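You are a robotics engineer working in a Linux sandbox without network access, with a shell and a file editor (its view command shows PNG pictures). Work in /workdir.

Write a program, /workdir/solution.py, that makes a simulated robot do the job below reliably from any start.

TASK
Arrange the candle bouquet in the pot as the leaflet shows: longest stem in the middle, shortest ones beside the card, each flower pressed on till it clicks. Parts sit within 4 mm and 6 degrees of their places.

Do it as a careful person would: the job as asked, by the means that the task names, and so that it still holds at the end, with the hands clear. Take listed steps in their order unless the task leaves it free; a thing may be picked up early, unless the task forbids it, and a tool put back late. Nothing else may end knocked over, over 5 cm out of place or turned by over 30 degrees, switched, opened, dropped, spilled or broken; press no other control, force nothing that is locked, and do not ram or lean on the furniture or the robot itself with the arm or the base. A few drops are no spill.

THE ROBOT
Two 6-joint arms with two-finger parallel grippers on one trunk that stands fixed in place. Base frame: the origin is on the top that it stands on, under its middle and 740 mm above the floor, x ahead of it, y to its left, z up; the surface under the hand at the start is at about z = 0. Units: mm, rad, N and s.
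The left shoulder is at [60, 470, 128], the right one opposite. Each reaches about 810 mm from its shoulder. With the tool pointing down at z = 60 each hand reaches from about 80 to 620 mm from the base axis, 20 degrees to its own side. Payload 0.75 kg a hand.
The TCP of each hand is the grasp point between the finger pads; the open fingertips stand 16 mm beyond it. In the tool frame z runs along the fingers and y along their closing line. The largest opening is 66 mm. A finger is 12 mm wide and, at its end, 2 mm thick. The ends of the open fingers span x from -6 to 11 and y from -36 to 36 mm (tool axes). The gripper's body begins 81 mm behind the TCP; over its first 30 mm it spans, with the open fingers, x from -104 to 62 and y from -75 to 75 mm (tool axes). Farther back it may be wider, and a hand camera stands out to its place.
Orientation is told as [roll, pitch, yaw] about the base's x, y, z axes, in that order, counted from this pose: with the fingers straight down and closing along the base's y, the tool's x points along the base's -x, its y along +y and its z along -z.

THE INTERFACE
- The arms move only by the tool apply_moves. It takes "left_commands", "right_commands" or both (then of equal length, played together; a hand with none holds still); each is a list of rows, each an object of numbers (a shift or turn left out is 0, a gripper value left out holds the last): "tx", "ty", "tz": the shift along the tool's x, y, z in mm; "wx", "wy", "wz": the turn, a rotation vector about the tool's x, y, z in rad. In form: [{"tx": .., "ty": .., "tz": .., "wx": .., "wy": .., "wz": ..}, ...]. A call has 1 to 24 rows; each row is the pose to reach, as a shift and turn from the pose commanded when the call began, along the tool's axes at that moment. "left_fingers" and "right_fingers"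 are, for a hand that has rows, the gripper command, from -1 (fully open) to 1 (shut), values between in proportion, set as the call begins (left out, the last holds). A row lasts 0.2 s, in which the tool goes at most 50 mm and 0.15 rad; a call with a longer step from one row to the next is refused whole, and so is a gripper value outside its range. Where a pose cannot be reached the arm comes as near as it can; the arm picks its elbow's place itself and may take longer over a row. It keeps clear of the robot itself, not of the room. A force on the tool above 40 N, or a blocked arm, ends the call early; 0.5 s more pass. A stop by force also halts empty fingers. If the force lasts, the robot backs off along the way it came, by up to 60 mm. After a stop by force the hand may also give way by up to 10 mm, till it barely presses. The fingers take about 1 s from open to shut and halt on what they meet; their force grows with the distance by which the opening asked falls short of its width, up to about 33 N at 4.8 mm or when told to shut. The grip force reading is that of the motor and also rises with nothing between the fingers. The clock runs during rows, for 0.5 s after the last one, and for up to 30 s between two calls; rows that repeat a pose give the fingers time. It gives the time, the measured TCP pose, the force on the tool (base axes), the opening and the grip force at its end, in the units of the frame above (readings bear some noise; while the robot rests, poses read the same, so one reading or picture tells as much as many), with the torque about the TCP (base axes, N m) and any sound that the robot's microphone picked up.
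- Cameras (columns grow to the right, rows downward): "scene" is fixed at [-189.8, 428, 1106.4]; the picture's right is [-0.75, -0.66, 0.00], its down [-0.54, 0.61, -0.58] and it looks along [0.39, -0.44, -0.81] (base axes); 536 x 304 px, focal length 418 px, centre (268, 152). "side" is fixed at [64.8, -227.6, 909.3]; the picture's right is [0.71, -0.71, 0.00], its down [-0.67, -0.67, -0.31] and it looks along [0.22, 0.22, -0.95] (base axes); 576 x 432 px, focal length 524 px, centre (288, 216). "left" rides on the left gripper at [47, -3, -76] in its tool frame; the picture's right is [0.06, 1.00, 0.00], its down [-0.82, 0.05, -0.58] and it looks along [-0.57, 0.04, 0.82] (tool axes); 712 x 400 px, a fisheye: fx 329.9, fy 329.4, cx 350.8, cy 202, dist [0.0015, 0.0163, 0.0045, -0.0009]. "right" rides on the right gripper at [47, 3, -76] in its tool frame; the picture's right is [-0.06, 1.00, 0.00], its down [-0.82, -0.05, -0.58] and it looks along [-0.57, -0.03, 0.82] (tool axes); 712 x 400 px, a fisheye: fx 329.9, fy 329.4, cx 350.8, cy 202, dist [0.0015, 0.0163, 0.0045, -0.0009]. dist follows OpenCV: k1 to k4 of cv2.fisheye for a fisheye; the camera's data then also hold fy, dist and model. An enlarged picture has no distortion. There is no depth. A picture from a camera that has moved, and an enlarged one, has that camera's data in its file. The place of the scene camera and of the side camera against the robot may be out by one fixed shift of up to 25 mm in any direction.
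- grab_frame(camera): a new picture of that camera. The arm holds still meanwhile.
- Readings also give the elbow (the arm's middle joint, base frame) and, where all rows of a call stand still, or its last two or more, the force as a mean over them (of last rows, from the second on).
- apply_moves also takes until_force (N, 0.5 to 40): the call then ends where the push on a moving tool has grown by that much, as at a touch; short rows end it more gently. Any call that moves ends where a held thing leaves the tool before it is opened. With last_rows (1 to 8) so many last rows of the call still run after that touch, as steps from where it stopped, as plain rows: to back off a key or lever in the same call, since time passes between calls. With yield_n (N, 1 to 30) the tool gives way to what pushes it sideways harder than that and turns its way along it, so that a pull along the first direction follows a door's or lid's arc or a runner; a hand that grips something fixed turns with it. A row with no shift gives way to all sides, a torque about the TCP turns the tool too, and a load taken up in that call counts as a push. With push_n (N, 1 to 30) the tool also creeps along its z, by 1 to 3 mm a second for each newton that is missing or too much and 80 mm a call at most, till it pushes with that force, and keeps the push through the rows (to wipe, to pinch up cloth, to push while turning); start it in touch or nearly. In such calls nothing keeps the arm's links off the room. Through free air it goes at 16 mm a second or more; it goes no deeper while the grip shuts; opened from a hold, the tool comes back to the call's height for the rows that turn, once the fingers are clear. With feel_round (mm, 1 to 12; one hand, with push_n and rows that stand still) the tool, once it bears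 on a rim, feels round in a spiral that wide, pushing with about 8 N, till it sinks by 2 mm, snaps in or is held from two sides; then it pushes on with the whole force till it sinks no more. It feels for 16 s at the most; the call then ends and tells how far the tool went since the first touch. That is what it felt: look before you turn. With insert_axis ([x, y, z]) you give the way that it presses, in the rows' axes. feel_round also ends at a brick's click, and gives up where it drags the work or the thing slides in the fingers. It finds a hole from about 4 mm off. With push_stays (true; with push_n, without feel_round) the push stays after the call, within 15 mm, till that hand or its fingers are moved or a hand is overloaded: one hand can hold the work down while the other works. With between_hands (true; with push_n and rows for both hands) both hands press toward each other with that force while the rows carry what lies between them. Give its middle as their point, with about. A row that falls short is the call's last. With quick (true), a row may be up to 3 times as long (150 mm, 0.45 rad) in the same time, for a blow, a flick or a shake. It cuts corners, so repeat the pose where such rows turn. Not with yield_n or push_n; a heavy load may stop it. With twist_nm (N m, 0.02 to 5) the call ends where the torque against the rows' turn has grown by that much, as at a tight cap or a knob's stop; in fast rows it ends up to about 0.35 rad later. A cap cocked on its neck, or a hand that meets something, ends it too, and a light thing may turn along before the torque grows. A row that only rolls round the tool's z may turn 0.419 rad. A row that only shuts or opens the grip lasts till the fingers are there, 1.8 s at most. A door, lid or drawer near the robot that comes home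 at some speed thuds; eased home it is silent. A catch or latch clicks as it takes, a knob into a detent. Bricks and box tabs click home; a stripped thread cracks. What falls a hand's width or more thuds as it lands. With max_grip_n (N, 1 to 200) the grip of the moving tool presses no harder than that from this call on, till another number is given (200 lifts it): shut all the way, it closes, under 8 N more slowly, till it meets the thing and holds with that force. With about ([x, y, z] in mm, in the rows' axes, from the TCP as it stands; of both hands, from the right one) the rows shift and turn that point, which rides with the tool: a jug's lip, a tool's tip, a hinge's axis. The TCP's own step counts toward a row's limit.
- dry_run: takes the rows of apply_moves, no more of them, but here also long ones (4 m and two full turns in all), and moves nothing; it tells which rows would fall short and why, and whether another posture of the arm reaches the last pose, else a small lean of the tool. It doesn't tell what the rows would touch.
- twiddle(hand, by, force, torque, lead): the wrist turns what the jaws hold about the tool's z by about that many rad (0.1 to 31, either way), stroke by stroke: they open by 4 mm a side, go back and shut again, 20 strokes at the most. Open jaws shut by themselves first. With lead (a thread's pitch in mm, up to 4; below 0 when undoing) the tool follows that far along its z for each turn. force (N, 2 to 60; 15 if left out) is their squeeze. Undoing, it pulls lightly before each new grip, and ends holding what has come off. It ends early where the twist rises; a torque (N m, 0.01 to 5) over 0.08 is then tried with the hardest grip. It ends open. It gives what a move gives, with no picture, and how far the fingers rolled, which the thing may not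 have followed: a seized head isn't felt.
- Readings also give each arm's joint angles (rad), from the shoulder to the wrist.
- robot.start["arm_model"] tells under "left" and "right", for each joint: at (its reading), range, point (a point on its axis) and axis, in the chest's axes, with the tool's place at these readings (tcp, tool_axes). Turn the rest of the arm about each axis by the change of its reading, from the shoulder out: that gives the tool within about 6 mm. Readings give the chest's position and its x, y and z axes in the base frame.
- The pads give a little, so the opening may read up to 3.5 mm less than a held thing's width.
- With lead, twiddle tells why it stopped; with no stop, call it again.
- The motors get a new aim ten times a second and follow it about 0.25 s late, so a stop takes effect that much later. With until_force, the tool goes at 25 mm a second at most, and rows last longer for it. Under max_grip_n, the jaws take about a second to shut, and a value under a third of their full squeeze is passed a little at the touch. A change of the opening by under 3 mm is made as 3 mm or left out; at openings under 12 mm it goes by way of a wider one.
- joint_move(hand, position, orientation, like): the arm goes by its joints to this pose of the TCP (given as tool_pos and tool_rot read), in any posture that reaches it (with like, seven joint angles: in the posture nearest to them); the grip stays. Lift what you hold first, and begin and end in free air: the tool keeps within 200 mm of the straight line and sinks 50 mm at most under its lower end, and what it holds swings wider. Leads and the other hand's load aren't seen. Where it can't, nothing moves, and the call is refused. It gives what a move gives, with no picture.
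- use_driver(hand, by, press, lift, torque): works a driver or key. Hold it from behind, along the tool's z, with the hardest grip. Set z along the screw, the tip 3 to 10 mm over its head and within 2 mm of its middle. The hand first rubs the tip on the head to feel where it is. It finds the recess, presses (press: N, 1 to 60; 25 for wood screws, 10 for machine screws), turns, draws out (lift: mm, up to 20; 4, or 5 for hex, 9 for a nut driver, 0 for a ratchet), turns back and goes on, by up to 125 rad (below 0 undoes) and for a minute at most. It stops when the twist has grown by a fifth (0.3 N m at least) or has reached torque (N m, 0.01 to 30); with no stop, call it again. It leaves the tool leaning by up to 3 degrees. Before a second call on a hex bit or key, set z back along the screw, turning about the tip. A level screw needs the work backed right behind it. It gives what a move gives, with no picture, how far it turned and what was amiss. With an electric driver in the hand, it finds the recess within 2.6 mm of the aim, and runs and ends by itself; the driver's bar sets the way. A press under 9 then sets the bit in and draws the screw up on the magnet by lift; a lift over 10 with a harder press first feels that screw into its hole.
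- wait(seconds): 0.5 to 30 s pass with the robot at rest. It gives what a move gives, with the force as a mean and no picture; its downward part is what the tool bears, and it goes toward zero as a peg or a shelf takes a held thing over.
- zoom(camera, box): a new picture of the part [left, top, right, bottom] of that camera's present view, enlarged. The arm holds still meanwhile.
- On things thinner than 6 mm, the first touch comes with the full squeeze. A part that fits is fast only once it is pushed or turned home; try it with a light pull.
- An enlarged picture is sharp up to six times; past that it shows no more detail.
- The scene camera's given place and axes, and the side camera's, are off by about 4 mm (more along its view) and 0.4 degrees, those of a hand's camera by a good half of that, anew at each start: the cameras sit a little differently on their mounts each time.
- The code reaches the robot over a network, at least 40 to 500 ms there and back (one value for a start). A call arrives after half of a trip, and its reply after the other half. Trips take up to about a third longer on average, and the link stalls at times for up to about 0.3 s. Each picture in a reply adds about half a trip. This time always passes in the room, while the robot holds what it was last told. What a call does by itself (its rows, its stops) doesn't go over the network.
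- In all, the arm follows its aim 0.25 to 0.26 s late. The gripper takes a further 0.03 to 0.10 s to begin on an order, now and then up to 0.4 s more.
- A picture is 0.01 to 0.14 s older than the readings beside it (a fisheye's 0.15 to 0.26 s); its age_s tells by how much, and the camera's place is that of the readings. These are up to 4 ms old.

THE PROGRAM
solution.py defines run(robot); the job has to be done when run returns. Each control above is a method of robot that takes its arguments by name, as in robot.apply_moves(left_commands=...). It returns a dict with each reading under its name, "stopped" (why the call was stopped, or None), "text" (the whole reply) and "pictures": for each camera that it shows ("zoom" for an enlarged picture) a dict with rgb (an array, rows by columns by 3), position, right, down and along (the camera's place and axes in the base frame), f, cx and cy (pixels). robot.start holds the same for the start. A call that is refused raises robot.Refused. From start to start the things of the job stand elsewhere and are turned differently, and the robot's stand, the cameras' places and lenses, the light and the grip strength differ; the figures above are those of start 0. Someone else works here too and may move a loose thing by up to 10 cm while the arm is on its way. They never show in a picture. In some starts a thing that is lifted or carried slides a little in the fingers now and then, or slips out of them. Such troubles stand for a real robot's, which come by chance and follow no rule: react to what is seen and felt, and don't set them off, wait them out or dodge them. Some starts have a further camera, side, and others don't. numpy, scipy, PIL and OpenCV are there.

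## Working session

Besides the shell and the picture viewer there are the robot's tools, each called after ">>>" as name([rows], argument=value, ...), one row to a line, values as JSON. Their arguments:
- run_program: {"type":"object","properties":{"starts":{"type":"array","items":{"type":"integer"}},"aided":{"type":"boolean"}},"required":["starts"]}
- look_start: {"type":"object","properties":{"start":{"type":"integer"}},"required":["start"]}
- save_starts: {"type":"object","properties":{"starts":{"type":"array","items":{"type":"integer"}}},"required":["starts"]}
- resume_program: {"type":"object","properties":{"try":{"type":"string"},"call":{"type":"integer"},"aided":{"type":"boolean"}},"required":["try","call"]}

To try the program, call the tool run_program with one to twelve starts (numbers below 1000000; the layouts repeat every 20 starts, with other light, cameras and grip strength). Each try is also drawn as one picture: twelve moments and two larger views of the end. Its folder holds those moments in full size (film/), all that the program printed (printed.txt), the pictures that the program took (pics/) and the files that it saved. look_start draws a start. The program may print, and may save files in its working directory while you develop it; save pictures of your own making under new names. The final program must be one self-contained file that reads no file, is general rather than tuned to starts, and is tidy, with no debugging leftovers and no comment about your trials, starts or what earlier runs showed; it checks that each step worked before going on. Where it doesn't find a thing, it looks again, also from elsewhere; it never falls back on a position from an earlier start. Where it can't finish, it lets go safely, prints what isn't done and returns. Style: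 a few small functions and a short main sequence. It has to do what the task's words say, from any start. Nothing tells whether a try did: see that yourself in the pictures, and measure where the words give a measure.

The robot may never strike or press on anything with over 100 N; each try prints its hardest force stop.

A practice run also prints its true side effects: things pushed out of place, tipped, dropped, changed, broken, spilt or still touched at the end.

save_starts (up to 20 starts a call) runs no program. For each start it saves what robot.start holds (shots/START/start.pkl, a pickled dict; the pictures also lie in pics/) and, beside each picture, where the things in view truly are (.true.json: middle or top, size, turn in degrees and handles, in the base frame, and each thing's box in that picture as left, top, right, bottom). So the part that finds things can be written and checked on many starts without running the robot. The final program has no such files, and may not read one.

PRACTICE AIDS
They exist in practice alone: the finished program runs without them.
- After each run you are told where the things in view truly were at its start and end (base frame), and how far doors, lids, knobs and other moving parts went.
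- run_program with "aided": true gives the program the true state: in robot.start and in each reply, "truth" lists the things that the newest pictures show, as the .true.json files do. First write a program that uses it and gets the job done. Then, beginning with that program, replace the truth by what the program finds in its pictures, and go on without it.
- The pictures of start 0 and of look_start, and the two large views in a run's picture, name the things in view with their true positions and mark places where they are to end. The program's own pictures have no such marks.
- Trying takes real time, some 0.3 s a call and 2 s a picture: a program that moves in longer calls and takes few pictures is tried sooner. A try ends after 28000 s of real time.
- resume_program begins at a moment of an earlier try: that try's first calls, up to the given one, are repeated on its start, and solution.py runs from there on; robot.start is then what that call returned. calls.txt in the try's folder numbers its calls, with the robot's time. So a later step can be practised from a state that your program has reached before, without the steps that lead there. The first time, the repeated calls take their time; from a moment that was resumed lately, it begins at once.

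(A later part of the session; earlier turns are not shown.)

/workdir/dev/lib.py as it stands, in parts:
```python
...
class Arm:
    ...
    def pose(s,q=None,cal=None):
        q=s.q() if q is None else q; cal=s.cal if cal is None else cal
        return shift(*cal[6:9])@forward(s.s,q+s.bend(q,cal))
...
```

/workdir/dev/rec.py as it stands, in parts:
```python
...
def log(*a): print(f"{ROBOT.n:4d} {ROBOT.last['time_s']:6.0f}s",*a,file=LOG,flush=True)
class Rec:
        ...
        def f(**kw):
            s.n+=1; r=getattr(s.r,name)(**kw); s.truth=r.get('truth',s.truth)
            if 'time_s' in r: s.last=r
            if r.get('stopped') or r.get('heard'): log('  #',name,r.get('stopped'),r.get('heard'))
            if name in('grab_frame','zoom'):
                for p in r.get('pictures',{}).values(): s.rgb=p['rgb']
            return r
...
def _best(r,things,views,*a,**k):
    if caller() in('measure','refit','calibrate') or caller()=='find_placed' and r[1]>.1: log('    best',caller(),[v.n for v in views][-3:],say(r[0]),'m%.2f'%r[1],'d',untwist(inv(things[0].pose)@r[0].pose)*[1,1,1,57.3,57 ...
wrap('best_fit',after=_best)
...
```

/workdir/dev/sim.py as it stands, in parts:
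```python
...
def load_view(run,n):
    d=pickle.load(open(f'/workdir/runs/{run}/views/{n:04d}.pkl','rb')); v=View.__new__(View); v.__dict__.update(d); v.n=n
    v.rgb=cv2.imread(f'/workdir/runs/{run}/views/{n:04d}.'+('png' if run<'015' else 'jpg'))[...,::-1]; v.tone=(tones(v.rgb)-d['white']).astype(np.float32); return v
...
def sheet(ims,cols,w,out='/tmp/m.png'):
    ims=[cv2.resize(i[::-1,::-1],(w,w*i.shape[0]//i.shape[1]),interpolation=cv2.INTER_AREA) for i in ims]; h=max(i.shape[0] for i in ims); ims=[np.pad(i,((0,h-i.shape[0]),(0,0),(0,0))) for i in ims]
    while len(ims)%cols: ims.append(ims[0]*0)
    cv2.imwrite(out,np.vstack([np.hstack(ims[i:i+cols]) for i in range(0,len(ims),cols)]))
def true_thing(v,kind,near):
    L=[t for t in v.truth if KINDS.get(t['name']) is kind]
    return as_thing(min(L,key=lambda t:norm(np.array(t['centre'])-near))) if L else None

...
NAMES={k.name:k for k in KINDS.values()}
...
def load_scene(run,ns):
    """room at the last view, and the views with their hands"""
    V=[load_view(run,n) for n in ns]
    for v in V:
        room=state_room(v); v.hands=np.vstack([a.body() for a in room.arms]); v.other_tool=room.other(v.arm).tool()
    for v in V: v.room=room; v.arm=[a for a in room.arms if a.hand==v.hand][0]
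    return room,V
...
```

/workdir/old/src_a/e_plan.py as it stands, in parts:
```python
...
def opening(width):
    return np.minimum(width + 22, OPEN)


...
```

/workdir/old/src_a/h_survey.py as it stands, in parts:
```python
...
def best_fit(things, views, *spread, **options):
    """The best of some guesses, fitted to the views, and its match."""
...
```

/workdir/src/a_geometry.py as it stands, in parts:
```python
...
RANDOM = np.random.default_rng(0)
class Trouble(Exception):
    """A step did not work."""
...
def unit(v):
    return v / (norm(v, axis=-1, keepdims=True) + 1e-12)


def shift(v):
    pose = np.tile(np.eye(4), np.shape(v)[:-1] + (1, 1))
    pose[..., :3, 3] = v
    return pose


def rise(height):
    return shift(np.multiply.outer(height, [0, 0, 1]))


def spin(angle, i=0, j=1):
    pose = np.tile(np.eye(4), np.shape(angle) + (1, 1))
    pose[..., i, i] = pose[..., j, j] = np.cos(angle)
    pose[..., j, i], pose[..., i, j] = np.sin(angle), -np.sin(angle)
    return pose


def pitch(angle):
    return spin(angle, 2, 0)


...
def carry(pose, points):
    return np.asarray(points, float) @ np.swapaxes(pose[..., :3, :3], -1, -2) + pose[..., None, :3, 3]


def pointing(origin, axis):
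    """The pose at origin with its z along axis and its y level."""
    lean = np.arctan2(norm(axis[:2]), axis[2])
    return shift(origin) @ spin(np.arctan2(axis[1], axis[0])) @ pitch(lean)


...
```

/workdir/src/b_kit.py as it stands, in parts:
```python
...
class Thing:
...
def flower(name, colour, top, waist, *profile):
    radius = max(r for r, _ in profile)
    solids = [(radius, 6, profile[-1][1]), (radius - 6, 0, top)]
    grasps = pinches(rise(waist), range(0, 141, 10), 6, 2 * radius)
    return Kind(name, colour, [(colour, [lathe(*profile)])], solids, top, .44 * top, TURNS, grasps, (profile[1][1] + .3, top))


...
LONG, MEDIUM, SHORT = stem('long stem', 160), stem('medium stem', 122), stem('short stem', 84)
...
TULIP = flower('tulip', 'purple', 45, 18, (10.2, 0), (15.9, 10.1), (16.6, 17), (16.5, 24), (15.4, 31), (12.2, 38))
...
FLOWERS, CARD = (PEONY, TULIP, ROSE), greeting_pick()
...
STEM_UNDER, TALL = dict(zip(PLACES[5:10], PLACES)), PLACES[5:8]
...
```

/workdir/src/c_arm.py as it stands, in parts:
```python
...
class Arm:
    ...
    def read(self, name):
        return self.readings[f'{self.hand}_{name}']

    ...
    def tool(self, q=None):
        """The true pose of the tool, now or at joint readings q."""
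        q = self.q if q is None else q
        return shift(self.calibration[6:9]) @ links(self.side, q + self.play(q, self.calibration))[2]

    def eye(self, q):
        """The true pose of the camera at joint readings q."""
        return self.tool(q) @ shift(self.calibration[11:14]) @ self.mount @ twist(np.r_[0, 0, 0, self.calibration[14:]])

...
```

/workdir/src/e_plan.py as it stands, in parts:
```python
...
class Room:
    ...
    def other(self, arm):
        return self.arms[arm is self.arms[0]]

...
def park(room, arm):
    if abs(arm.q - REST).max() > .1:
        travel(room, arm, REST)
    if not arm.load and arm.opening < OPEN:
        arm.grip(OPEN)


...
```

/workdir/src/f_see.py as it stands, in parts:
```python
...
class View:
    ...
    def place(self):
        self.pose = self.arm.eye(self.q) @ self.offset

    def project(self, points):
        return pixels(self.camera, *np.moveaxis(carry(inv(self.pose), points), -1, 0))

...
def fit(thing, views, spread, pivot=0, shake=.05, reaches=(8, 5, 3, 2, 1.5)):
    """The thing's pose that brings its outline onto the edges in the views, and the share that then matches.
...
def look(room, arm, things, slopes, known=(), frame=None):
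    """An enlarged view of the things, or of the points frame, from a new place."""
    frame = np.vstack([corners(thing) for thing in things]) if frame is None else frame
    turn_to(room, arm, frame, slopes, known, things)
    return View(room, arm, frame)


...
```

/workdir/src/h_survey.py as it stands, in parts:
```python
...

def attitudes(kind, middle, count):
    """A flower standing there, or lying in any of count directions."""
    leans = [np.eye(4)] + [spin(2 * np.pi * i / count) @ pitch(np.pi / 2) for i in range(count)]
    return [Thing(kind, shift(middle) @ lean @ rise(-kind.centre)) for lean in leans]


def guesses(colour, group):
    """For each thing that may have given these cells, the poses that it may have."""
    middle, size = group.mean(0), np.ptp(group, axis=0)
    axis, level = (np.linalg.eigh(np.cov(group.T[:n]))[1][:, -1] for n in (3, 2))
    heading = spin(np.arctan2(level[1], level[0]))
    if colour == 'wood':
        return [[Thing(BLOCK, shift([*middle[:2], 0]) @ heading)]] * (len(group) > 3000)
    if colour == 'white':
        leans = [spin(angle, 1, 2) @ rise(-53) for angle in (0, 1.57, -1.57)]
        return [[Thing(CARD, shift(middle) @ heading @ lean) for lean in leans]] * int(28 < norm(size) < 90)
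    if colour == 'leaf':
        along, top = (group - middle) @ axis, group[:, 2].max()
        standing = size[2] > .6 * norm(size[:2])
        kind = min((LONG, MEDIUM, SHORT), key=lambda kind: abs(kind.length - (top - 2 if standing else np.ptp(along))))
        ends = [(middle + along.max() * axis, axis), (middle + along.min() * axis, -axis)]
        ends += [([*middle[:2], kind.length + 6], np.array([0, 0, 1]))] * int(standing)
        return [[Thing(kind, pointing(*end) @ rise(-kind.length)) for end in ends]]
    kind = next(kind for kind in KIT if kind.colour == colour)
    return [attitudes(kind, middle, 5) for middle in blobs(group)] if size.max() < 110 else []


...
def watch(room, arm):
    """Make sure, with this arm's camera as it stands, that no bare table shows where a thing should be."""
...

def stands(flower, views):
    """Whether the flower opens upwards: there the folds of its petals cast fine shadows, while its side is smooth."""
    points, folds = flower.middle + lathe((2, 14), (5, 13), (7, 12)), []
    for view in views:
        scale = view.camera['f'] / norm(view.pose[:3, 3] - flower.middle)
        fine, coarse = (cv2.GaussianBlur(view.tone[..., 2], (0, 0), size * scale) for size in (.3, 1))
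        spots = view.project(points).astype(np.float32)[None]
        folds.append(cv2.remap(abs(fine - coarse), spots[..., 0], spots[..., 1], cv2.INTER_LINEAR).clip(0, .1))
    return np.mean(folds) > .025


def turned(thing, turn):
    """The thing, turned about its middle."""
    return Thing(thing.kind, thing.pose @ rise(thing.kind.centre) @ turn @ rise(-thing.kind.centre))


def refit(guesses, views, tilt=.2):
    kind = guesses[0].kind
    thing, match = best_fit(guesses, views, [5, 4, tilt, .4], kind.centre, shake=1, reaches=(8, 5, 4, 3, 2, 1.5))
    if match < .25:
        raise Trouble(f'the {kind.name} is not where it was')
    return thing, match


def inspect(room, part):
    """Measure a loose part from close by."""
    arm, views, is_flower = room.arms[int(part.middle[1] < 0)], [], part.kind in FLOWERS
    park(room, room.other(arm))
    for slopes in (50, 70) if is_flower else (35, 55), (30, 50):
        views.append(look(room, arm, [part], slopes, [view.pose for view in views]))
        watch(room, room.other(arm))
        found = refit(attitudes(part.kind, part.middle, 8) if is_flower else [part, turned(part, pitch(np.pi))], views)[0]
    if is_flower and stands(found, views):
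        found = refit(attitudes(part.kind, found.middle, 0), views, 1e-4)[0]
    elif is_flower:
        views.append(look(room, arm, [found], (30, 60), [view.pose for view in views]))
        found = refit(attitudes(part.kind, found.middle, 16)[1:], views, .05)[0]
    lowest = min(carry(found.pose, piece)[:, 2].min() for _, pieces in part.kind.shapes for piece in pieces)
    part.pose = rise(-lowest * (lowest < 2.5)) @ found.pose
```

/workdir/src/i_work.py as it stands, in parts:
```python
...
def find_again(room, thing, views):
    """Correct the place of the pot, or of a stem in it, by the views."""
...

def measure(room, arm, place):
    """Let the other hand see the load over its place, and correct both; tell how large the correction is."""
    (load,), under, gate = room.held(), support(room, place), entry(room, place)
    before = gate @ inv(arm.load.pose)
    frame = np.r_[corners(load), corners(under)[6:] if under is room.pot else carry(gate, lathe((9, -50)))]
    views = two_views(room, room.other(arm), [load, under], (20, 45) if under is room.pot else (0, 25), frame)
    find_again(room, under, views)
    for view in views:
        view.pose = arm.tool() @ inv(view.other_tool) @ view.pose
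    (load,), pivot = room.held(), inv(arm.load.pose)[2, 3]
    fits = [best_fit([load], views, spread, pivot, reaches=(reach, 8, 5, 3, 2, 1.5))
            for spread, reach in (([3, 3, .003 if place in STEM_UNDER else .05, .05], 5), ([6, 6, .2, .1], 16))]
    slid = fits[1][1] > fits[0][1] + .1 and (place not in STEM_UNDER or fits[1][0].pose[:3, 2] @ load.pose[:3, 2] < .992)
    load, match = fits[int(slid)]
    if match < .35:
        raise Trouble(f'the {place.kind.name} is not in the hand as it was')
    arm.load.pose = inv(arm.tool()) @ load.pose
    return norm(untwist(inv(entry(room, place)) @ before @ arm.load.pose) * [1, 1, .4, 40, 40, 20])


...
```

```bash
cd /workdir && ./lg 024_start49 | tail -32; ./lg 024_start49 0 9999 | grep -E "refit.*rose" | cut -c1-140 | head -30
```

```text
1026 CHECK 7 1.4 [-0.6 0.5 -1.2] true 1.1 t0
1042 PLAN tulip[334.0 -77.7 16.6 y-78 t89.9](331 -77 17 y100 t90) right merit 8.3 tilt 30 z 21 w 33 6 
1107 # apply_moves None snap
1122 CHECK 6 1.2 [-0.1 0.2 -1.1] true 1.2 t0
1132 PLAN rose[176.2 68.0 18.5 y-2 t0.0](173 69 19 y-81 t0) left merit 8.2 tilt 30 z 24 w 38 9 
1153 # DROP lift rose[177.5 68.3 64.5 y-1 t0.1](173 70 64 y-81 t0)
1156 TROUBLE let go on purpose ['attempt', 'arrange', 'work', '<lambda>', '_drop']
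1212 PLAN rose[142.2 6.7 19.1 y23 t89.5](138 8 17 y1 t153) left merit 6.2 tilt 30 z 20 w 38 9 
1297 TROUBLE the rose does not go onto its peg ['attempt', 'arrange', 'work', 'deliver', 'press_on']
1311 TROUBLE no free way for the right arm ['arrange', 'survey', 'sweep', 'turn_to', 'travel']
1366 TROUBLE the rose does not go onto its peg ['attempt', 'arrange', 'work', 'deliver', 'press_on']
1379 TROUBLE no free way for the right arm ['arrange', 'survey', 'sweep', 'turn_to', 'travel']
1404 MISSING ['block']
1413 TROUBLE no free way for the right arm ['arrange', 'survey', 'sweep', 'turn_to', 'travel']
1440 MISSING ['block', 'greeting pick']
1470 PLAN rose[134.5 73.7 19.1 y-98 t89.7](131 76 19 y68 t58) left merit 3.1 tilt 70 z 23 w 38 9 
1524 TROUBLE the rose does not go onto its peg ['attempt', 'arrange', 'work', 'deliver', 'press_on']
1543 TROUBLE no free way for the right arm ['arrange', 'survey', 'sweep', 'turn_to', 'travel']
1569 MISSING ['block']
1578 TROUBLE no free way for the right arm ['arrange', 'survey', 'sweep', 'turn_to', 'travel']
1603 MISSING ['block']
1633 TROUBLE the rose does not go onto its peg ['attempt', 'arrange', 'work', 'deliver', 'press_on']
1652 TROUBLE no free way for the right arm ['arrange', 'survey', 'sweep', 'turn_to', 'travel']
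1680 MISSING ['block']
1689 TROUBLE no free way for the right arm ['arrange', 'survey', 'sweep', 'turn_to', 'travel']
1714 MISSING ['block']
1746 TROUBLE the rose does not go onto its peg ['attempt', 'arrange', 'work', 'deliver', 'press_on']
1795 MISSING ['block']
1834 MISSING ['block']
1862 PLAN rose[283.0 145.3 19.1 y-124 t89.1](280 147 19 y87 t58) left merit 3.9 tilt 40 z 19 w 38 9 
1893 TROUBLE the rose is not in the hand as it was ['arrange', 'work', 'deliver', 'line_up', 'measure']
1906 END 8
1127 refit [1125] rose[176.0 67.9 19.8 y2 t2.8](173 69 19 y-81 t0) m0.96 d [-0.2 -1.9 0. -1.5 -2.4 1.9]
1132 refit [1125, 1130] rose[176.0 68.1 20.0 y-3 t4.3](173 69 19 y-81 t0) m0.93 d [ 0.4 -1.6 0.3 -0.9 -4.2 -3.4]
1132 refit [1125, 1130] rose[176.2 68.0 20.0 y-2 t0.0](173 69 19 y-81 t0) m0.91 d [-0. -0. 0. -0. -0. -1.6]
1204 refit [1202] rose[141.0 7.0 17.7 y83 t92.6](138 8 17 y1 t153) m0.93 d [ -3.1 -18.7 18.7 -66.6 73.6 62.1]
1209 refit [1202, 1207] rose[141.5 6.1 18.6 y-16 t85.8](138 8 17 y1 t153) m0.87 d [-18.2 3.8 17.4 11.6 85.2 -13.2]
1212 refit [1202, 1207, 1212] rose[142.2 6.7 19.5 y23 t89.5](138 8 17 y1 t153) m0.84 d [ -0.9 -7.2 2.1 -23. -0.5 0.1]
1462 refit [1460] rose[133.9 74.1 19.7 y-139 t71.7](131 76 19 y68 t58) m0.91 d [ 11.3 12. 10.9 84.3 31.2 -116.8]
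1467 refit [1460, 1465] rose[133.9 74.5 19.3 y-147 t73.1](131 76 19 y68 t58) m0.84 d [ 12.7 10.6 10.9 90.1 27.2 -122. ]
1470 refit [1460, 1465, 1470] rose[134.5 73.7 20.1 y-98 t89.7](131 76 19 y68 t58) m0.76 d [-1.4 16.3 17.8 98.4 -0.3 -0.2]
1854 refit [1852] rose[283.4 145.9 21.5 y-124 t88.8](280 147 19 y87 t58) m0.92 d [ 14.5 15.9 15.4 92.7 48.6 -94.3]
1859 refit [1852, 1857] rose[282.9 145.5 19.2 y-125 t88.3](280 147 19 y87 t58) m0.86 d [ 14. 15.3 12.9 92.4 48.3 -95.2]
1862 refit [1852, 1857, 1862] rose[283.0 145.3 18.8 y-124 t89.1](280 147 19 y87 t58) m0.84 d [ 0.7 13.4 25.4 123.9 -0.7 -0.8]
```

```bash
cd /workdir && cat > /tmp/v.py <<'E'
exec(open('/workdir/dev/sim.py').read())
ims=[]
for n in (1202,1207,1212,1460,1465,1470,1852,1857,1862):
    ims.append(load_view('024_start49',n).rgb[...,::-1])
sheet(ims,3,400)
E
python /tmp/v.py
```

```text
(no output)
```

View /tmp/m.png

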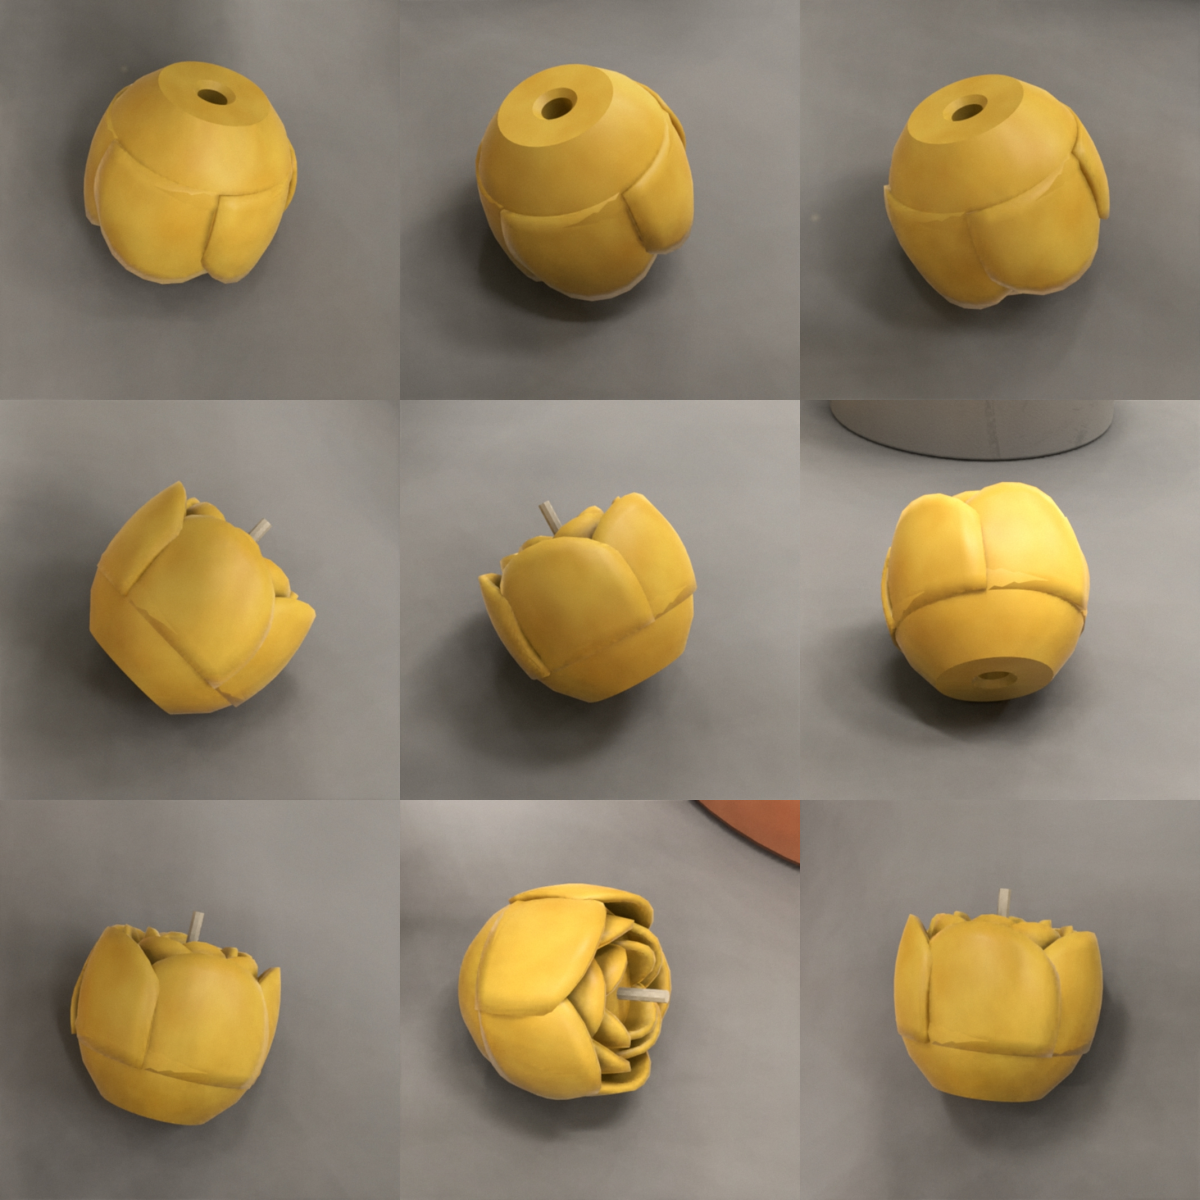

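```bash
cd /workdir && cat > dev/flowerset.py <<'E'
exec(open('/workdir/dev/sim.py').read())
import re,os
def cases():
    out=[]
    for run in sorted(os.listdir('/workdir/runs')):
        if run<'020' or not os.path.exists(f'/workdir/runs/{run}/log.txt'): continue
        L=open(f'/workdir/runs/{run}/log.txt').read().split('\n'); last=None
        for l in L:
            m=re.search(r'refit (\[[\d, ]+\]) (peony|tulip|rose) ?\[([-\d. ]+) y(-?\d+) t([\d.]+)\](\([^)]*\))?',l)
            if m: last=m
            elif 'PLAN' in l and last:
                ns=eval(last[1]); c=np.array(last[3].split(),float); tr=last[6]
                if tr and norm(np.array(tr[1:].split()[:3],float)-c)<15: out.append((run,ns,last[2],c,float(last[4]),float(last[5]),float(tr.split('t')[-1][:-1]),float(tr.split('y')[1].split()[0])))
                last=None
    return out
if __name__=='__main__':
    D=[]
    for run,ns,name,c,yaw,tilt,tt,ty in cases():
        room,V=load_scene(run,ns); kind=NAMES[name]; y,t=np.radians([yaw,tilt]); a=np.array([np.cos(y)*np.sin(t),np.sin(y)*np.sin(t),np.cos(t)])
        th=Thing(kind,pointing(c,a)@rise(-kind.length/2)); fit(th,V,[5,4,.05,.4],kind.centre,shake=1,reaches=(5,4,3,2))
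        ways=unit(np.random.default_rng(0).normal(size=(3000,3))); S=[]
        for v in V:
            facing=ways[ways@unit(v.pose[:3,3]-th.middle)>.4]; r=kind.solids[0][0]-2
            scale=v.camera['f']/norm(v.pose[:3,3]-th.middle); fine,coarse=(cv2.GaussianBlur(v.tone[...,2],(0,0),s*scale) for s in(.3,1))
            spots=v.project(th.middle+r*facing).astype(np.float32)[None]
            S.append((facing,cv2.remap(abs(fine-coarse),spots[...,0],spots[...,1],cv2.INTER_LINEAR)[0]))
        D.append(dict(run=run,ns=ns,name=name,a=a,tt=tt,ty=ty,S=S,middle=th.middle))
    pickle.dump(D,open('/tmp/fl.pkl','wb')); print(len(D))
    for name in 'peony','tulip','rose':
        P=[(np.degrees(np.arccos(np.clip(f@d['a'],-1,1))),v.clip(0,.1)) for d in D if d['name']==name and abs(d['tt']-np.degrees(np.arccos(d['a'][2])))<8 for f,v in d['S']]
        ang=np.concatenate([p[0] for p in P]); v=np.concatenate([p[1] for p in P])
        print(name,len(P),[int(1000*v[(ang>=b)&(ang<b+10)].mean()) if ((ang>=b)&(ang<b+10)).any() else None for b in range(0,180,10)])
    print([(d['run'][-7:],d['ns'][0],d['name'],d['tt']) for d in D if 5<d['tt']<85 or d['tt']>95 or d['name']!='tulip' and d['tt']>5])
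E
time python dev/flowerset.py
```

```text
91
peony 38 [76, 74, 70, 73, 79, 76, 72, 28, 10, 13, 13, 30, 77, None, None, None, None, None]
tulip 98 [56, 44, 51, 48, 30, 16, 9, 8, 7, 8, 9, 14, 17, 11, 11, 18, 29, 50]
rose 66 [65, 66, 68, 74, 80, 73, 62, 22, 9, 10, 10, 13, 24, None, None, None, None, None]
[('start49', 1202, 'rose', 153.0), ('start49', 1460, 'rose', 58.0), ('start49', 1852, 'rose', 58.0)]
real	0m7.755s
user	0m7.696s
sys	0m0.230s
```

```bash
cd /workdir && cat > /tmp/fl.py <<'E'
import pickle,numpy as np
D=pickle.load(open('/tmp/fl.pkl','rb')); R=np.random.default_rng(1); ways=R.normal(size=(3000,3)); ways/=np.linalg.norm(ways,axis=1)[:,None]
for clip,f0,nv in((.07,.03,2),(.07,.03,3),(.05,.022,3),(.05,.028,3)):
  E={}
  for d in D:
    op=np.cos(np.radians(45 if d['name']=='tulip' else 68)); sc=0
    for f,v in d['S'][:nv]:
        c=ways@f.T; sc=sc+((c>op)|(c<-.98))@(v.clip(0,clip)-f0)
    a=ways[sc.argmax()]; e=np.degrees(np.arccos(np.clip(a@d['a'],-1,1)))
    if d['name']=='rose' and d['tt']>5: print('   ',d['ns'],d['tt'],'tilt %.0f yaw %.0f'%(np.degrees(np.arccos(a[2])),np.degrees(np.arctan2(a[1],a[0]))),d['ty'])
    else: E.setdefault((d['name'],d['tt']>45),[]).append(round(e))
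  print(clip,f0,nv); [print('  ',k,sorted(v)) for k,v in E.items()]
E
python /tmp/fl.py
```

```text
    [1202, 1207, 1212] 153.0 tilt 162 yaw 99 1.0
    [1460, 1465, 1470] 58.0 tilt 81 yaw -146 68.0
    [1852, 1857, 1862] 58.0 tilt 75 yaw -123 87.0
0.07 0.03 2
   ('peony', False) [2, 2, 2, 2, 3, 3, 3, 3, 3, 5, 5, 5, 7, 7, 7, 7, 7, 9, 11]
   ('tulip', False) [2, 2, 2, 3, 4, 5, 5, 7, 8, 8]
   ('tulip', True) [6, 7, 9, 9, 9, 12, 15, 16, 17, 17, 17, 19, 19, 20, 23, 27, 38, 66, 67, 76, 81, 131, 144, 147, 155, 168]
   ('rose', False) [2, 2, 2, 2, 2, 2, 2, 2, 2, 3, 3, 3, 3, 4, 4, 5, 5, 5, 5, 5, 5, 5, 5, 5, 5, 7, 7, 7, 8, 10, 12, 13, 13]
    [1202, 1207, 1212] 153.0 tilt 162 yaw 99 1.0
    [1460, 1465, 1470] 58.0 tilt 81 yaw -146 68.0
    [1852, 1857, 1862] 58.0 tilt 75 yaw -123 87.0
0.07 0.03 3
   ('peony', False) [2, 2, 2, 2, 3, 3, 3, 3, 3, 5, 5, 5, 7, 7, 7, 7, 7, 9, 11]
   ('tulip', False) [2, 2, 2, 3, 4, 5, 5, 7, 8, 8]
   ('tulip', True) [4, 8, 9, 9, 10, 10, 10, 12, 15, 16, 16, 18, 24, 24, 28, 43, 58, 64, 67, 76, 81, 147, 155, 163, 166, 168]
   ('rose', False) [2, 2, 2, 2, 2, 2, 2, 2, 2, 3, 3, 3, 3, 4, 4, 5, 5, 5, 5, 5, 5, 5, 5, 5, 5, 7, 7, 7, 8, 10, 12, 13, 13]
    [1202, 1207, 1212] 153.0 tilt 162 yaw 99 1.0
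    [1460, 1465, 1470] 58.0 tilt 79 yaw -138 68.0
    [1852, 1857, 1862] 58.0 tilt 75 yaw -123 87.0
0.05 0.022 3
   ('peony', False) [2, 2, 3, 3, 3, 4, 5, 5, 5, 7, 7, 7, 7, 9, 9, 9, 10, 11, 11]
   ('tulip', False) [2, 2, 2, 3, 5, 5, 5, 7, 8, 8]
   ('tulip', True) [4, 6, 7, 9, 9, 10, 10, 12, 12, 14, 15, 15, 16, 19, 28, 38, 58, 64, 72, 76, 80, 81, 148, 164, 168, 172]
   ('rose', False) [2, 2, 2, 2, 2, 2, 2, 2, 3, 5, 5, 5, 5, 5, 5, 5, 5, 5, 5, 5, 7, 7, 7, 7, 7, 9, 9, 10, 10, 10, 12, 13, 13]
    [1202, 1207, 1212] 153.0 tilt 162 yaw 99 1.0
    [1460, 1465, 1470] 58.0 tilt 81 yaw -146 68.0
    [1852, 1857, 1862] 58.0 tilt 80 yaw -114 87.0
0.05 0.028 3
   ('peony', False) [2, 2, 2, 2, 2, 3, 3, 3, 3, 3, 5, 5, 5, 5, 5, 5, 7, 7, 9]
   ('tulip', False) [2, 2, 3, 3, 5, 5, 7, 7, 8, 9]
   ('tulip', True) [8, 9, 9, 10, 10, 10, 14, 16, 19, 21, 23, 24, 27, 28, 43, 58, 64, 67, 76, 76, 81, 141, 144, 150, 166, 168]
   ('rose', False) [2, 2, 2, 2, 2, 2, 2, 2, 2, 3, 3, 3, 4, 4, 5, 5, 5, 5, 5, 5, 5, 5, 5, 5, 5, 5, 5, 7, 7, 10, 12, 13, 13]
```

```bash
cd /workdir && python - <<'E'
def sub(f,a,b):
    s=open(f).read(); assert s.count(a)==1,(f,a,s.count(a)); open(f,'w').write(s.replace(a,b))
s=open('src/h_survey.py').read()
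a=s.index('def stands('); b=s.index('def turned(')
s=s[:a]+'''def opening(flower, views):
    """Roughly the way that a flower opens: there the folds of its petals cast fine shadows, while the rest is smooth."""
    ways, score = unit(RANDOM.normal(size=(2000, 3))), 0
    for view in views:
        back = view.pose[:3, 3] - flower.middle
        facing, scale = ways[ways @ unit(back) > .4], view.camera['f'] / norm(back)
        fine, coarse = (cv2.GaussianBlur(view.tone[..., 2], (0, 0), size * scale) for size in (.3, 1))
        spots = view.project(flower.middle + (flower.kind.solids[0][0] - 2) * facing).astype(np.float32)[None]
        folds = cv2.remap(abs(fine - coarse), spots[..., 0], spots[..., 1], cv2.INTER_LINEAR)[0].clip(0, .07)
        cosines = ways @ facing.T
        score += ((cosines > (.7 if flower.kind is TULIP else .37)) | (cosines < -.98)) @ (folds - .03)
    return ways[score.argmax()]


'''+s[b:]
open('src/h_survey.py','w').write(s)
E
cat > /tmp/fl2.py <<'E'
exec(open('/workdir/dev/flowerset.py').read().split("if __name__")[0])
E={}
for run,ns,name,c,yaw,tilt,tt,ty in cases():
    room,V=load_scene(run,ns); kind=NAMES[name]; y,t=np.radians([yaw,tilt]); a=np.array([np.cos(y)*np.sin(t),np.sin(y)*np.sin(t),np.cos(t)])
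    th=Thing(kind,pointing(c,a)@rise(-kind.length/2))
    o=opening(th,V[:2]); E.setdefault((name,tt>30),[]).append(round(np.degrees(np.arccos(o[2]))))
    if name!='tulip' and tt>30:
        o=opening(th,V); print(ns,tt,ty)
        for sp in (.05,.1,.2,.4):
            g=Thing(kind,pointing(th.middle,o)@rise(-kind.centre)); f,m=refit([g],V,sp); a=f.pose[:3,2]
            print('   ',sp,'t %.0f y %.0f -> t %.0f y %.0f m %.2f'%(np.degrees(np.arccos(o[2])),np.degrees(np.arctan2(o[1],o[0])),np.degrees(np.arccos(a[2])),np.degrees(np.arctan2(a[1],a[0])),m))
        for tl in (40,58,75,90,120,153):
            f,m=refit([Thing(kind,shift(th.middle)@spin(np.arctan2(o[1],o[0])+d)@pitch(np.radians(tl))@rise(-kind.centre)) for d in(-.4,0,.4)],V,.1); a=f.pose[:3,2]
            print('   from',tl,'-> t %.0f y %.0f m %.2f'%(np.degrees(np.arccos(a[2])),np.degrees(np.arctan2(a[1],a[0])),m))
for k,v in E.items(): print(k,sorted(v))
E
python /tmp/fl2.py
```

```text
[1202, 1207, 1212] 153.0 1.0
    0.05 t 163 y 97 -> t 162 y 91 m 0.92
    0.1 t 163 y 97 -> t 158 y 85 m 0.95
    0.2 t 163 y 97 -> t 155 y 82 m 0.96
    0.4 t 163 y 97 -> t 154 y 82 m 0.96
   from 40 -> t 38 y 57 m 0.86
   from 58 -> t 57 y 80 m 0.85
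   from 75 -> t 77 y 65 m 0.83
   from 90 -> t 90 y 64 m 0.82
   from 120 -> t 115 y 75 m 0.82
   from 153 -> t 154 y 83 m 0.96
[1460, 1465, 1470] 58.0 68.0
    0.05 t 76 y -143 -> t 74 y -148 m 0.84
    0.1 t 76 y -143 -> t 72 y -148 m 0.86
    0.2 t 76 y -143 -> t 70 y -147 m 0.86
    0.4 t 76 y -143 -> t 70 y -146 m 0.85
   from 40 -> t 55 y -145 m 0.91
   from 58 -> t 58 y -145 m 0.94
   from 75 -> t 72 y -147 m 0.86
   from 90 -> t 78 y -145 m 0.80
   from 120 -> t 116 y -154 m 0.89
   from 153 -> t 149 y -163 m 0.64
[1852, 1857, 1862] 58.0 87.0
    0.05 t 81 y -121 -> t 82 y -120 m 0.81
    0.1 t 81 y -121 -> t 82 y -119 m 0.81
    0.2 t 81 y -121 -> t 82 y -119 m 0.82
    0.4 t 81 y -121 -> t 82 y -119 m 0.82
   from 40 -> t 52 y -126 m 0.91
   from 58 -> t 56 y -125 m 0.93
   from 75 -> t 79 y -118 m 0.81
   from 90 -> t 87 y -122 m 0.83
   from 120 -> t 118 y -99 m 0.83
   from 153 -> t 150 y -84 m 0.70
('peony', False) [2, 3, 3, 3, 3, 3, 3, 4, 4, 4, 4, 4, 5, 5, 5, 6, 6, 7, 10]
('tulip', False) [2, 4, 5, 5, 7, 7, 7, 7, 8, 17]
('tulip', True) [89, 95, 97, 99, 99, 101, 101, 105, 106, 107, 107, 107, 108, 109, 110, 113, 114, 115, 117, 120, 121, 124, 125, 129, 130, 141]
('rose', False) [1, 1, 2, 2, 3, 3, 3, 3, 3, 3, 4, 4, 4, 4, 5, 5, 5, 5, 6, 6, 6, 6, 7, 8, 8, 8, 8, 8, 9, 9, 10, 11, 14]
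('rose', True) [75, 84, 157]
```

```bash
cd /workdir && python - <<'E'
def sub(f,a,b):
    s=open(f).read(); assert s.count(a)==1,(f,a,s.count(a)); open(f,'w').write(s.replace(a,b))
f='src/h_survey.py'
sub(f,'''def attitudes(kind, middle, count):
    """A flower standing there, or lying in any of count directions."""
    leans = [np.eye(4)] + [spin(2 * np.pi * i / count) @ pitch(np.pi / 2) for i in range(count)]
    return [Thing(kind, shift(middle) @ lean @ rise(-kind.centre)) for lean in leans]
''','''def attitudes(kind, middle, leans, count=1):
    """A flower there, leaning by each of the leans (degrees) in count directions."""
    turns = [spin(2 * np.pi * i / count) @ pitch(np.radians(lean)) for lean in leans for i in range(count if lean else 1)]
    return [Thing(kind, shift(middle) @ turn @ rise(-kind.centre)) for turn in turns]
''')
sub(f,"[attitudes(kind, middle, 5) for","[attitudes(kind, middle, (0, 90), 5) for")
s=open(f).read(); a=s.index('def inspect(')
s=s[:a]+'''def bearing(room, arm, flower, views):
    """Find out whether a flower stands, or else how it lies."""
    kind, middle = flower.kind, flower.middle
    if opening(flower, views)[2] > .9:
        return refit(attitudes(kind, middle, [0]), views, 1e-4)
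    views = views + [look(room, arm, [flower], (30, 60), [view.pose for view in views])]
    way = opening(flower, views)
    fallen = sorted(attitudes(kind, middle, (40, 58, 90, 120, 153), 16), key=lambda thing: -thing.pose[:3, 2] @ way)
    return refit(fallen[:12] + attitudes(kind, middle, [90] * (kind is TULIP), 16), views, .05)


def inspect(room, part):
    """Measure a loose part from close by."""
    arm, views, is_flower = room.arms[int(part.middle[1] < 0)], [], part.kind in FLOWERS
    park(room, room.other(arm))
    for slopes in (50, 70) if is_flower else (35, 55), (30, 50):
        views.append(look(room, arm, [part], slopes, [view.pose for view in views]))
        watch(room, room.other(arm))
        found = refit(attitudes(part.kind, part.middle, (0, 90), 8) if is_flower else slips(part), views)
    if is_flower:
        found = bearing(room, arm, found, views)
    lowest = min(carry(found.pose, piece)[:, 2].min() for _, pieces in part.kind.shapes for piece in pieces)
    part.pose = rise(-lowest * (lowest < 2.5)) @ found.pose


'''
open(f,'w').write(s)
sub(f,'''    return thing, match


def bearing''','''    return thing


def bearing''')
sub(f,'''def turned(thing, turn):
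    """The thing, turned about its middle."""
    return Thing(thing.kind, thing.pose @ rise(thing.kind.centre) @ turn @ rise(-thing.kind.centre))
''','''def slips(part):
    """A stem or the card as it may be mistaken: end for end, or shifted along its length."""
    return [Thing(part.kind, part.pose @ rise(part.kind.centre + along) @ pitch(angle) @ rise(-part.kind.centre))
            for along, angle in product((0, -12, 12, -24, 24), (0, np.pi))]
''')
E
./lg 024_start41 247 470 | grep -vE "settle|parts" | cut -c1-150 | head -70
```

```text
247 measure [243, 247] long [313.8 -12.2 180.4 y-175 t6.0](335 11 145 y-111 t23) m0.12 d [ 9.4 -10.8 0.1 -3.2 -5.3 0. ]
247 measure [243, 247] long [322.3 -6.2 187.3 y-176 t11.5](335 11 145 y-111 t23) m0.23 d [ -9.2 -26.8 7.9 -10.9 1.6 0. ]
247 TROUBLE the long stem is not in the hand as it was ['arrange', 'work', 'deliver', 'line_up', 'measure']
247 SURVEY
287 pot pot[315.3 -16.8 75.0 y-176 t0.0](315 -18 38 y-176 t0) [252, 255, 258, 261, 265, 268, 271, 274, 277, 280, 283, 286]
287 find_placed [280, 283, 286] greet[310.6 27.6 76.9 y-176 t0.1](182 171 38 y-106 t0) m0.12 d [ 1.4 1.3 -0.1 -0.1 0. 0. ]
287 surveyed pot[315.3 -16.8 75.0 y-176 t0.0](315 -18 38 y-176 t0) far 578 left 311 0 cpu 49
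297 lower [ 2.2 -2. 6.3] [1.1, 7.3, 14.1] gap 8.6
297 let go left [1.1, 7.3, 14.1] 8.6
307 refit [305] long [148.2 -230.5 9.0 y115 t89.6](163 -268 6 y-156 t88) m0.62 d [ 8.6 -4.1 -1. -0.6 -8.3 -3.5]
312 refit [305, 310] long [148.6 -232.8 7.5 y113 t85.3](163 -268 6 y-156 t88) m0.66 d [ 12.3 -11.7 -2.4 -5.2 -10.3 -1. ]
312 PLAN long [148.6 -232.8 10.0 y113 t85.3](163 -268 6 y-156 t88) right merit 6.4 tilt 45 z 93 w 7 0 
318 seize [318] long [148.1 -233.0 9.8 y114 t85.3](163 -268 6 y-156 t88) m0.62 d [-1.1 -0.2 0. -0. 1.1 0.1]
323 seize [323] long [148.1 -232.9 9.5 y114 t85.3](163 -268 6 y-156 t88) m0.63 d [-0.2 -0.3 0.1 -0. 0.2 0. ]
333 took gap 5.5 [-0.2, 0.0, -4.4]
342 measure [338, 342] long [317.2 -17.6 188.3 y-176 t5.3](319 -22 155 y-168 t7) m0.42 d [-2.2 3.7 0.2 5.5 0.9 -0. ]
342 measure [338, 342] long [317.0 -17.3 188.3 y-176 t5.8](319 -22 155 y-168 t7) m0.43 d [-2.2 4.1 0.3 6. 1. 0.1]
342 corr 5.5
353 measure [349, 353] long [313.3 -13.9 183.3 y-176 t9.2](316 -20 154 y178 t11) m0.35 d [-2.6 16.4 1.4 11.5 2.6 0.1]
353 measure [349, 353] long [313.5 -13.0 183.2 y-175 t10.3](316 -20 154 y178 t11) m0.41 d [-2.3 17.2 1.6 12.8 2.1 0.3]
353 corr 18.7
369 measure [365, 369] long [316.2 -21.2 184.7 y-176 t3.4](316 -20 155 y169 t4) m0.43 d [ 1.3 -5. 0. -3.1 -1.1 -0. ]
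369 measure [365, 369] long [316.2 -21.4 185.0 y-176 t4.1](316 -20 155 y169 t4) m0.44 d [ 1.8 -5.8 0.4 -3.8 -1.4 -0.2]
369 corr 5.6
380 measure [376, 380] long [317.0 -16.6 183.2 y-177 t2.6](317 -17 155 y155 t2) m0.50 d [-0.5 0.4 0.3 0.4 0.6 0. ]
380 measure [376, 380] long [317.0 -16.5 183.0 y-177 t3.3](317 -17 155 y155 t2) m0.49 d [ 1.7 -0.6 0. -0.2 -1. -0.1]
380 corr 0.9
384 lower [ 2.6 3.6 47.1] [-2.1, -2.2, 21.1] gap 5.9
385 # FEEL [316. -26.9 190.3]
385 TROUBLE the long stem does not go into its hole ['attempt', 'arrange', 'work', 'deliver', 'set_in']
385 SURVEY
431 pot pot[315.0 -17.7 75.0 y-176 t0.0](315 -18 38 y-176 t0) [397, 400, 403, 406, 409, 412, 415, 418, 421, 424, 427, 430]
431 surveyed pot[315.0 -17.7 75.0 y-176 t0.0](315 -18 38 y-176 t0) far 578 left 311 0 cpu 64
438 measure [435, 438] long [316.0 -23.3 182.8 y-176 t0.3](317 -24 160 y164 t1) m0.48 d [ 0.5 0.5 -1. 0.3 -0.4 -0. ]
438 measure [435, 438] long [316.0 -23.2 173.3 y-176 t0.2](317 -24 160 y164 t1) m0.48 d [ 0.7 0.3 -10.6 0.1 -0.5 -0.1]
438 corr 1.1
449 measure [445, 449] long [314.7 -21.7 156.3 y-176 t0.8](315 -23 133 y160 t0) m0.49 d [ 0.8 0.2 -0.1 0. -0.5 -0.1]
449 measure [445, 449] long [314.7 -21.5 156.8 y-176 t0.6](315 -23 133 y160 t0) m0.49 d [ 0.6 -0.4 0.4 -0.2 -0.4 -0.1]
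449 corr 1.1
459 lower [-0.2 1.3 14.5] [-1.3, -2.2, 13.9] gap 5.9
460 # FEEL [317.6 -29.8 158.7]
460 TROUBLE the long stem does not go into its hole ['attempt', 'arrange', 'work', 'deliver', 'set_in']
461 SURVEY
```

```bash
cd /workdir && python - <<'E'
def sub(f,a,b):
    s=open(f).read(); assert s.count(a)==1,(f,a,s.count(a)); open(f,'w').write(s.replace(a,b))
sub('src/h_survey.py',"product((0, -12, 12, -24, 24), (0, np.pi))]","product(range(-36, 37, 12), (0, np.pi))]")
sub('src/i_work.py','''    (load,), pivot = room.held(), inv(arm.load.pose)[2, 3]
    fits = [best_fit([load], views, spread, pivot, reaches=(reach, 8, 5, 3, 2, 1.5))
            for spread, reach in (([3, 3, .003 if place in STEM_UNDER else .05, .05], 5), ([6, 6, .2, .1], 16))]
    slid = fits[1][1] > fits[0][1] + .1 and (place not in STEM_UNDER or fits[1][0].pose[:3, 2] @ load.pose[:3, 2] < .992)
    load, match = fits[int(slid)]
    if match < .35:
        raise Trouble(f'the {place.kind.name} is not in the hand as it was')
    arm.load.pose = inv(arm.tool()) @ load.pose
''','''    arm.load.pose = inv(arm.tool()) @ in_hand(*room.held(), inv(arm.load.pose)[2, 3], views).pose
''')
sub('src/i_work.py','''def measure(room, arm, place):''','''def in_hand(load, grip, views):
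    """The load as the views show it, gripped at this height of it. It may have slid in the fingers."""
    is_flower = load.kind in FLOWERS
    held, match = best_fit([load], views, [3, 3, .003 if is_flower else .05, .05], grip, reaches=(5, 8, 5, 3, 2, 1.5))
    slid, better = best_fit([load] if is_flower or match > .6 else slips(load), views, [6, 6, .2, .1], grip,
                            reaches=(16, 8, 5, 3, 2, 1.5))
    if better > match + .1 and (not is_flower or slid.pose[:3, 2] @ load.pose[:3, 2] < .992):
        held, match = slid, better
    if match < .35:
        raise Trouble(f'the {load.kind.name} is not in the hand as it was')
    return held


def measure(room, arm, place):''')
E
sed -i "s/caller() in('measure','refit','calibrate')/caller() in('in_hand','refit','calibrate')/" dev/rec.py
cat > /tmp/ax.py <<'E'
exec(open('/workdir/dev/sim.py').read())
def c(t): 
    return (t.pose@rise(t.kind.length/2))[:3,3], round(np.degrees(np.arccos(t.pose[2,2])),1)
room,V=load_scene('024_start41',[305,310]); p=[p for p in room.loose if p.kind is LONG][0]; print(c(p))
for k in 1,2:
    t0=time.time(); f=refit(slips(p),V[:k]); print(c(f),time.time()-t0); 
print(true_thing(V[0],LONG,p.middle).middle)
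for run,ns in ('024_start41',[338,342]),('024_start41',[435,438]),('024_start41',[195,199]),('024_start56',[197,201]),('024_start56',[245,249]):
    room,V=load_scene(run,ns); arm=[a for a in room.arms if a.load][0]; find_again(room,room.pot,V)
    for view in V: view.pose = arm.tool() @ inv(view.other_tool) @ view.pose
    try: print(c(room.held()[0]),c(in_hand(*room.held(),inv(arm.load.pose)[2,3],V)),[(t['centre'],t['tilt']) for t in V[1].truth if t['name'].startswith('long')])
    except Trouble as e: print(e)
E
python /tmp/ax.py; grep -h "best measure" runs/023_*/log.txt | grep -vE "peony|tulip|rose" | grep -oE " m[01]\.[0-9]+" | sort | uniq -c | head -12 | tr '\n' ' '
```

```text
(array([ 144.8, -230.5,   11.9]), np.float64(90.4))
(array([ 166. , -266.5,   10. ]), np.float64(82.0)) 0.3231053352355957
(array([ 165.2, -269.6,    5.9]), np.float64(87.3)) 0.5921776294708252
[ 163. -268.    6.]
(array([316.5, -21.5, 188.5]), np.float64(0.6)) (array([318.8, -21.2, 153.8]), np.float64(7.4)) [([319.0, -22.0, 155.0], 7)]
(array([315.9, -23.2, 183.9]), np.float64(0.7)) (array([316.1, -23.6, 159.1]), np.float64(0.6)) [([317.0, -24.0, 160.0], 1)]
(array([308.5, -24.2, 190.7]), np.float64(1.1)) (array([321.8,   1.1, 152.1]), np.float64(18.1)) [([323.0, 1.0, 152.0], 18)]
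(array([388. , -20.2, 189.1]), np.float64(0.7)) (array([397.4,  -7.7, 150. ]), np.float64(16.1)) [([395.0, -10.0, 152.0], 17)]
(array([386.5, -20.3, 187. ]), np.float64(0.3)) (array([396.4,  -8.3, 150.4]), np.float64(18.0)) [([395.0, -9.0, 152.0], 18)]
      3  m0.51       1  m0.52       5  m0.59       5  m0.60       4  m0.61       3  m0.62       1  m0.64       1  m0.65       4  m0.66       6  m0.67       5  m0.68       3  m0.69 
```

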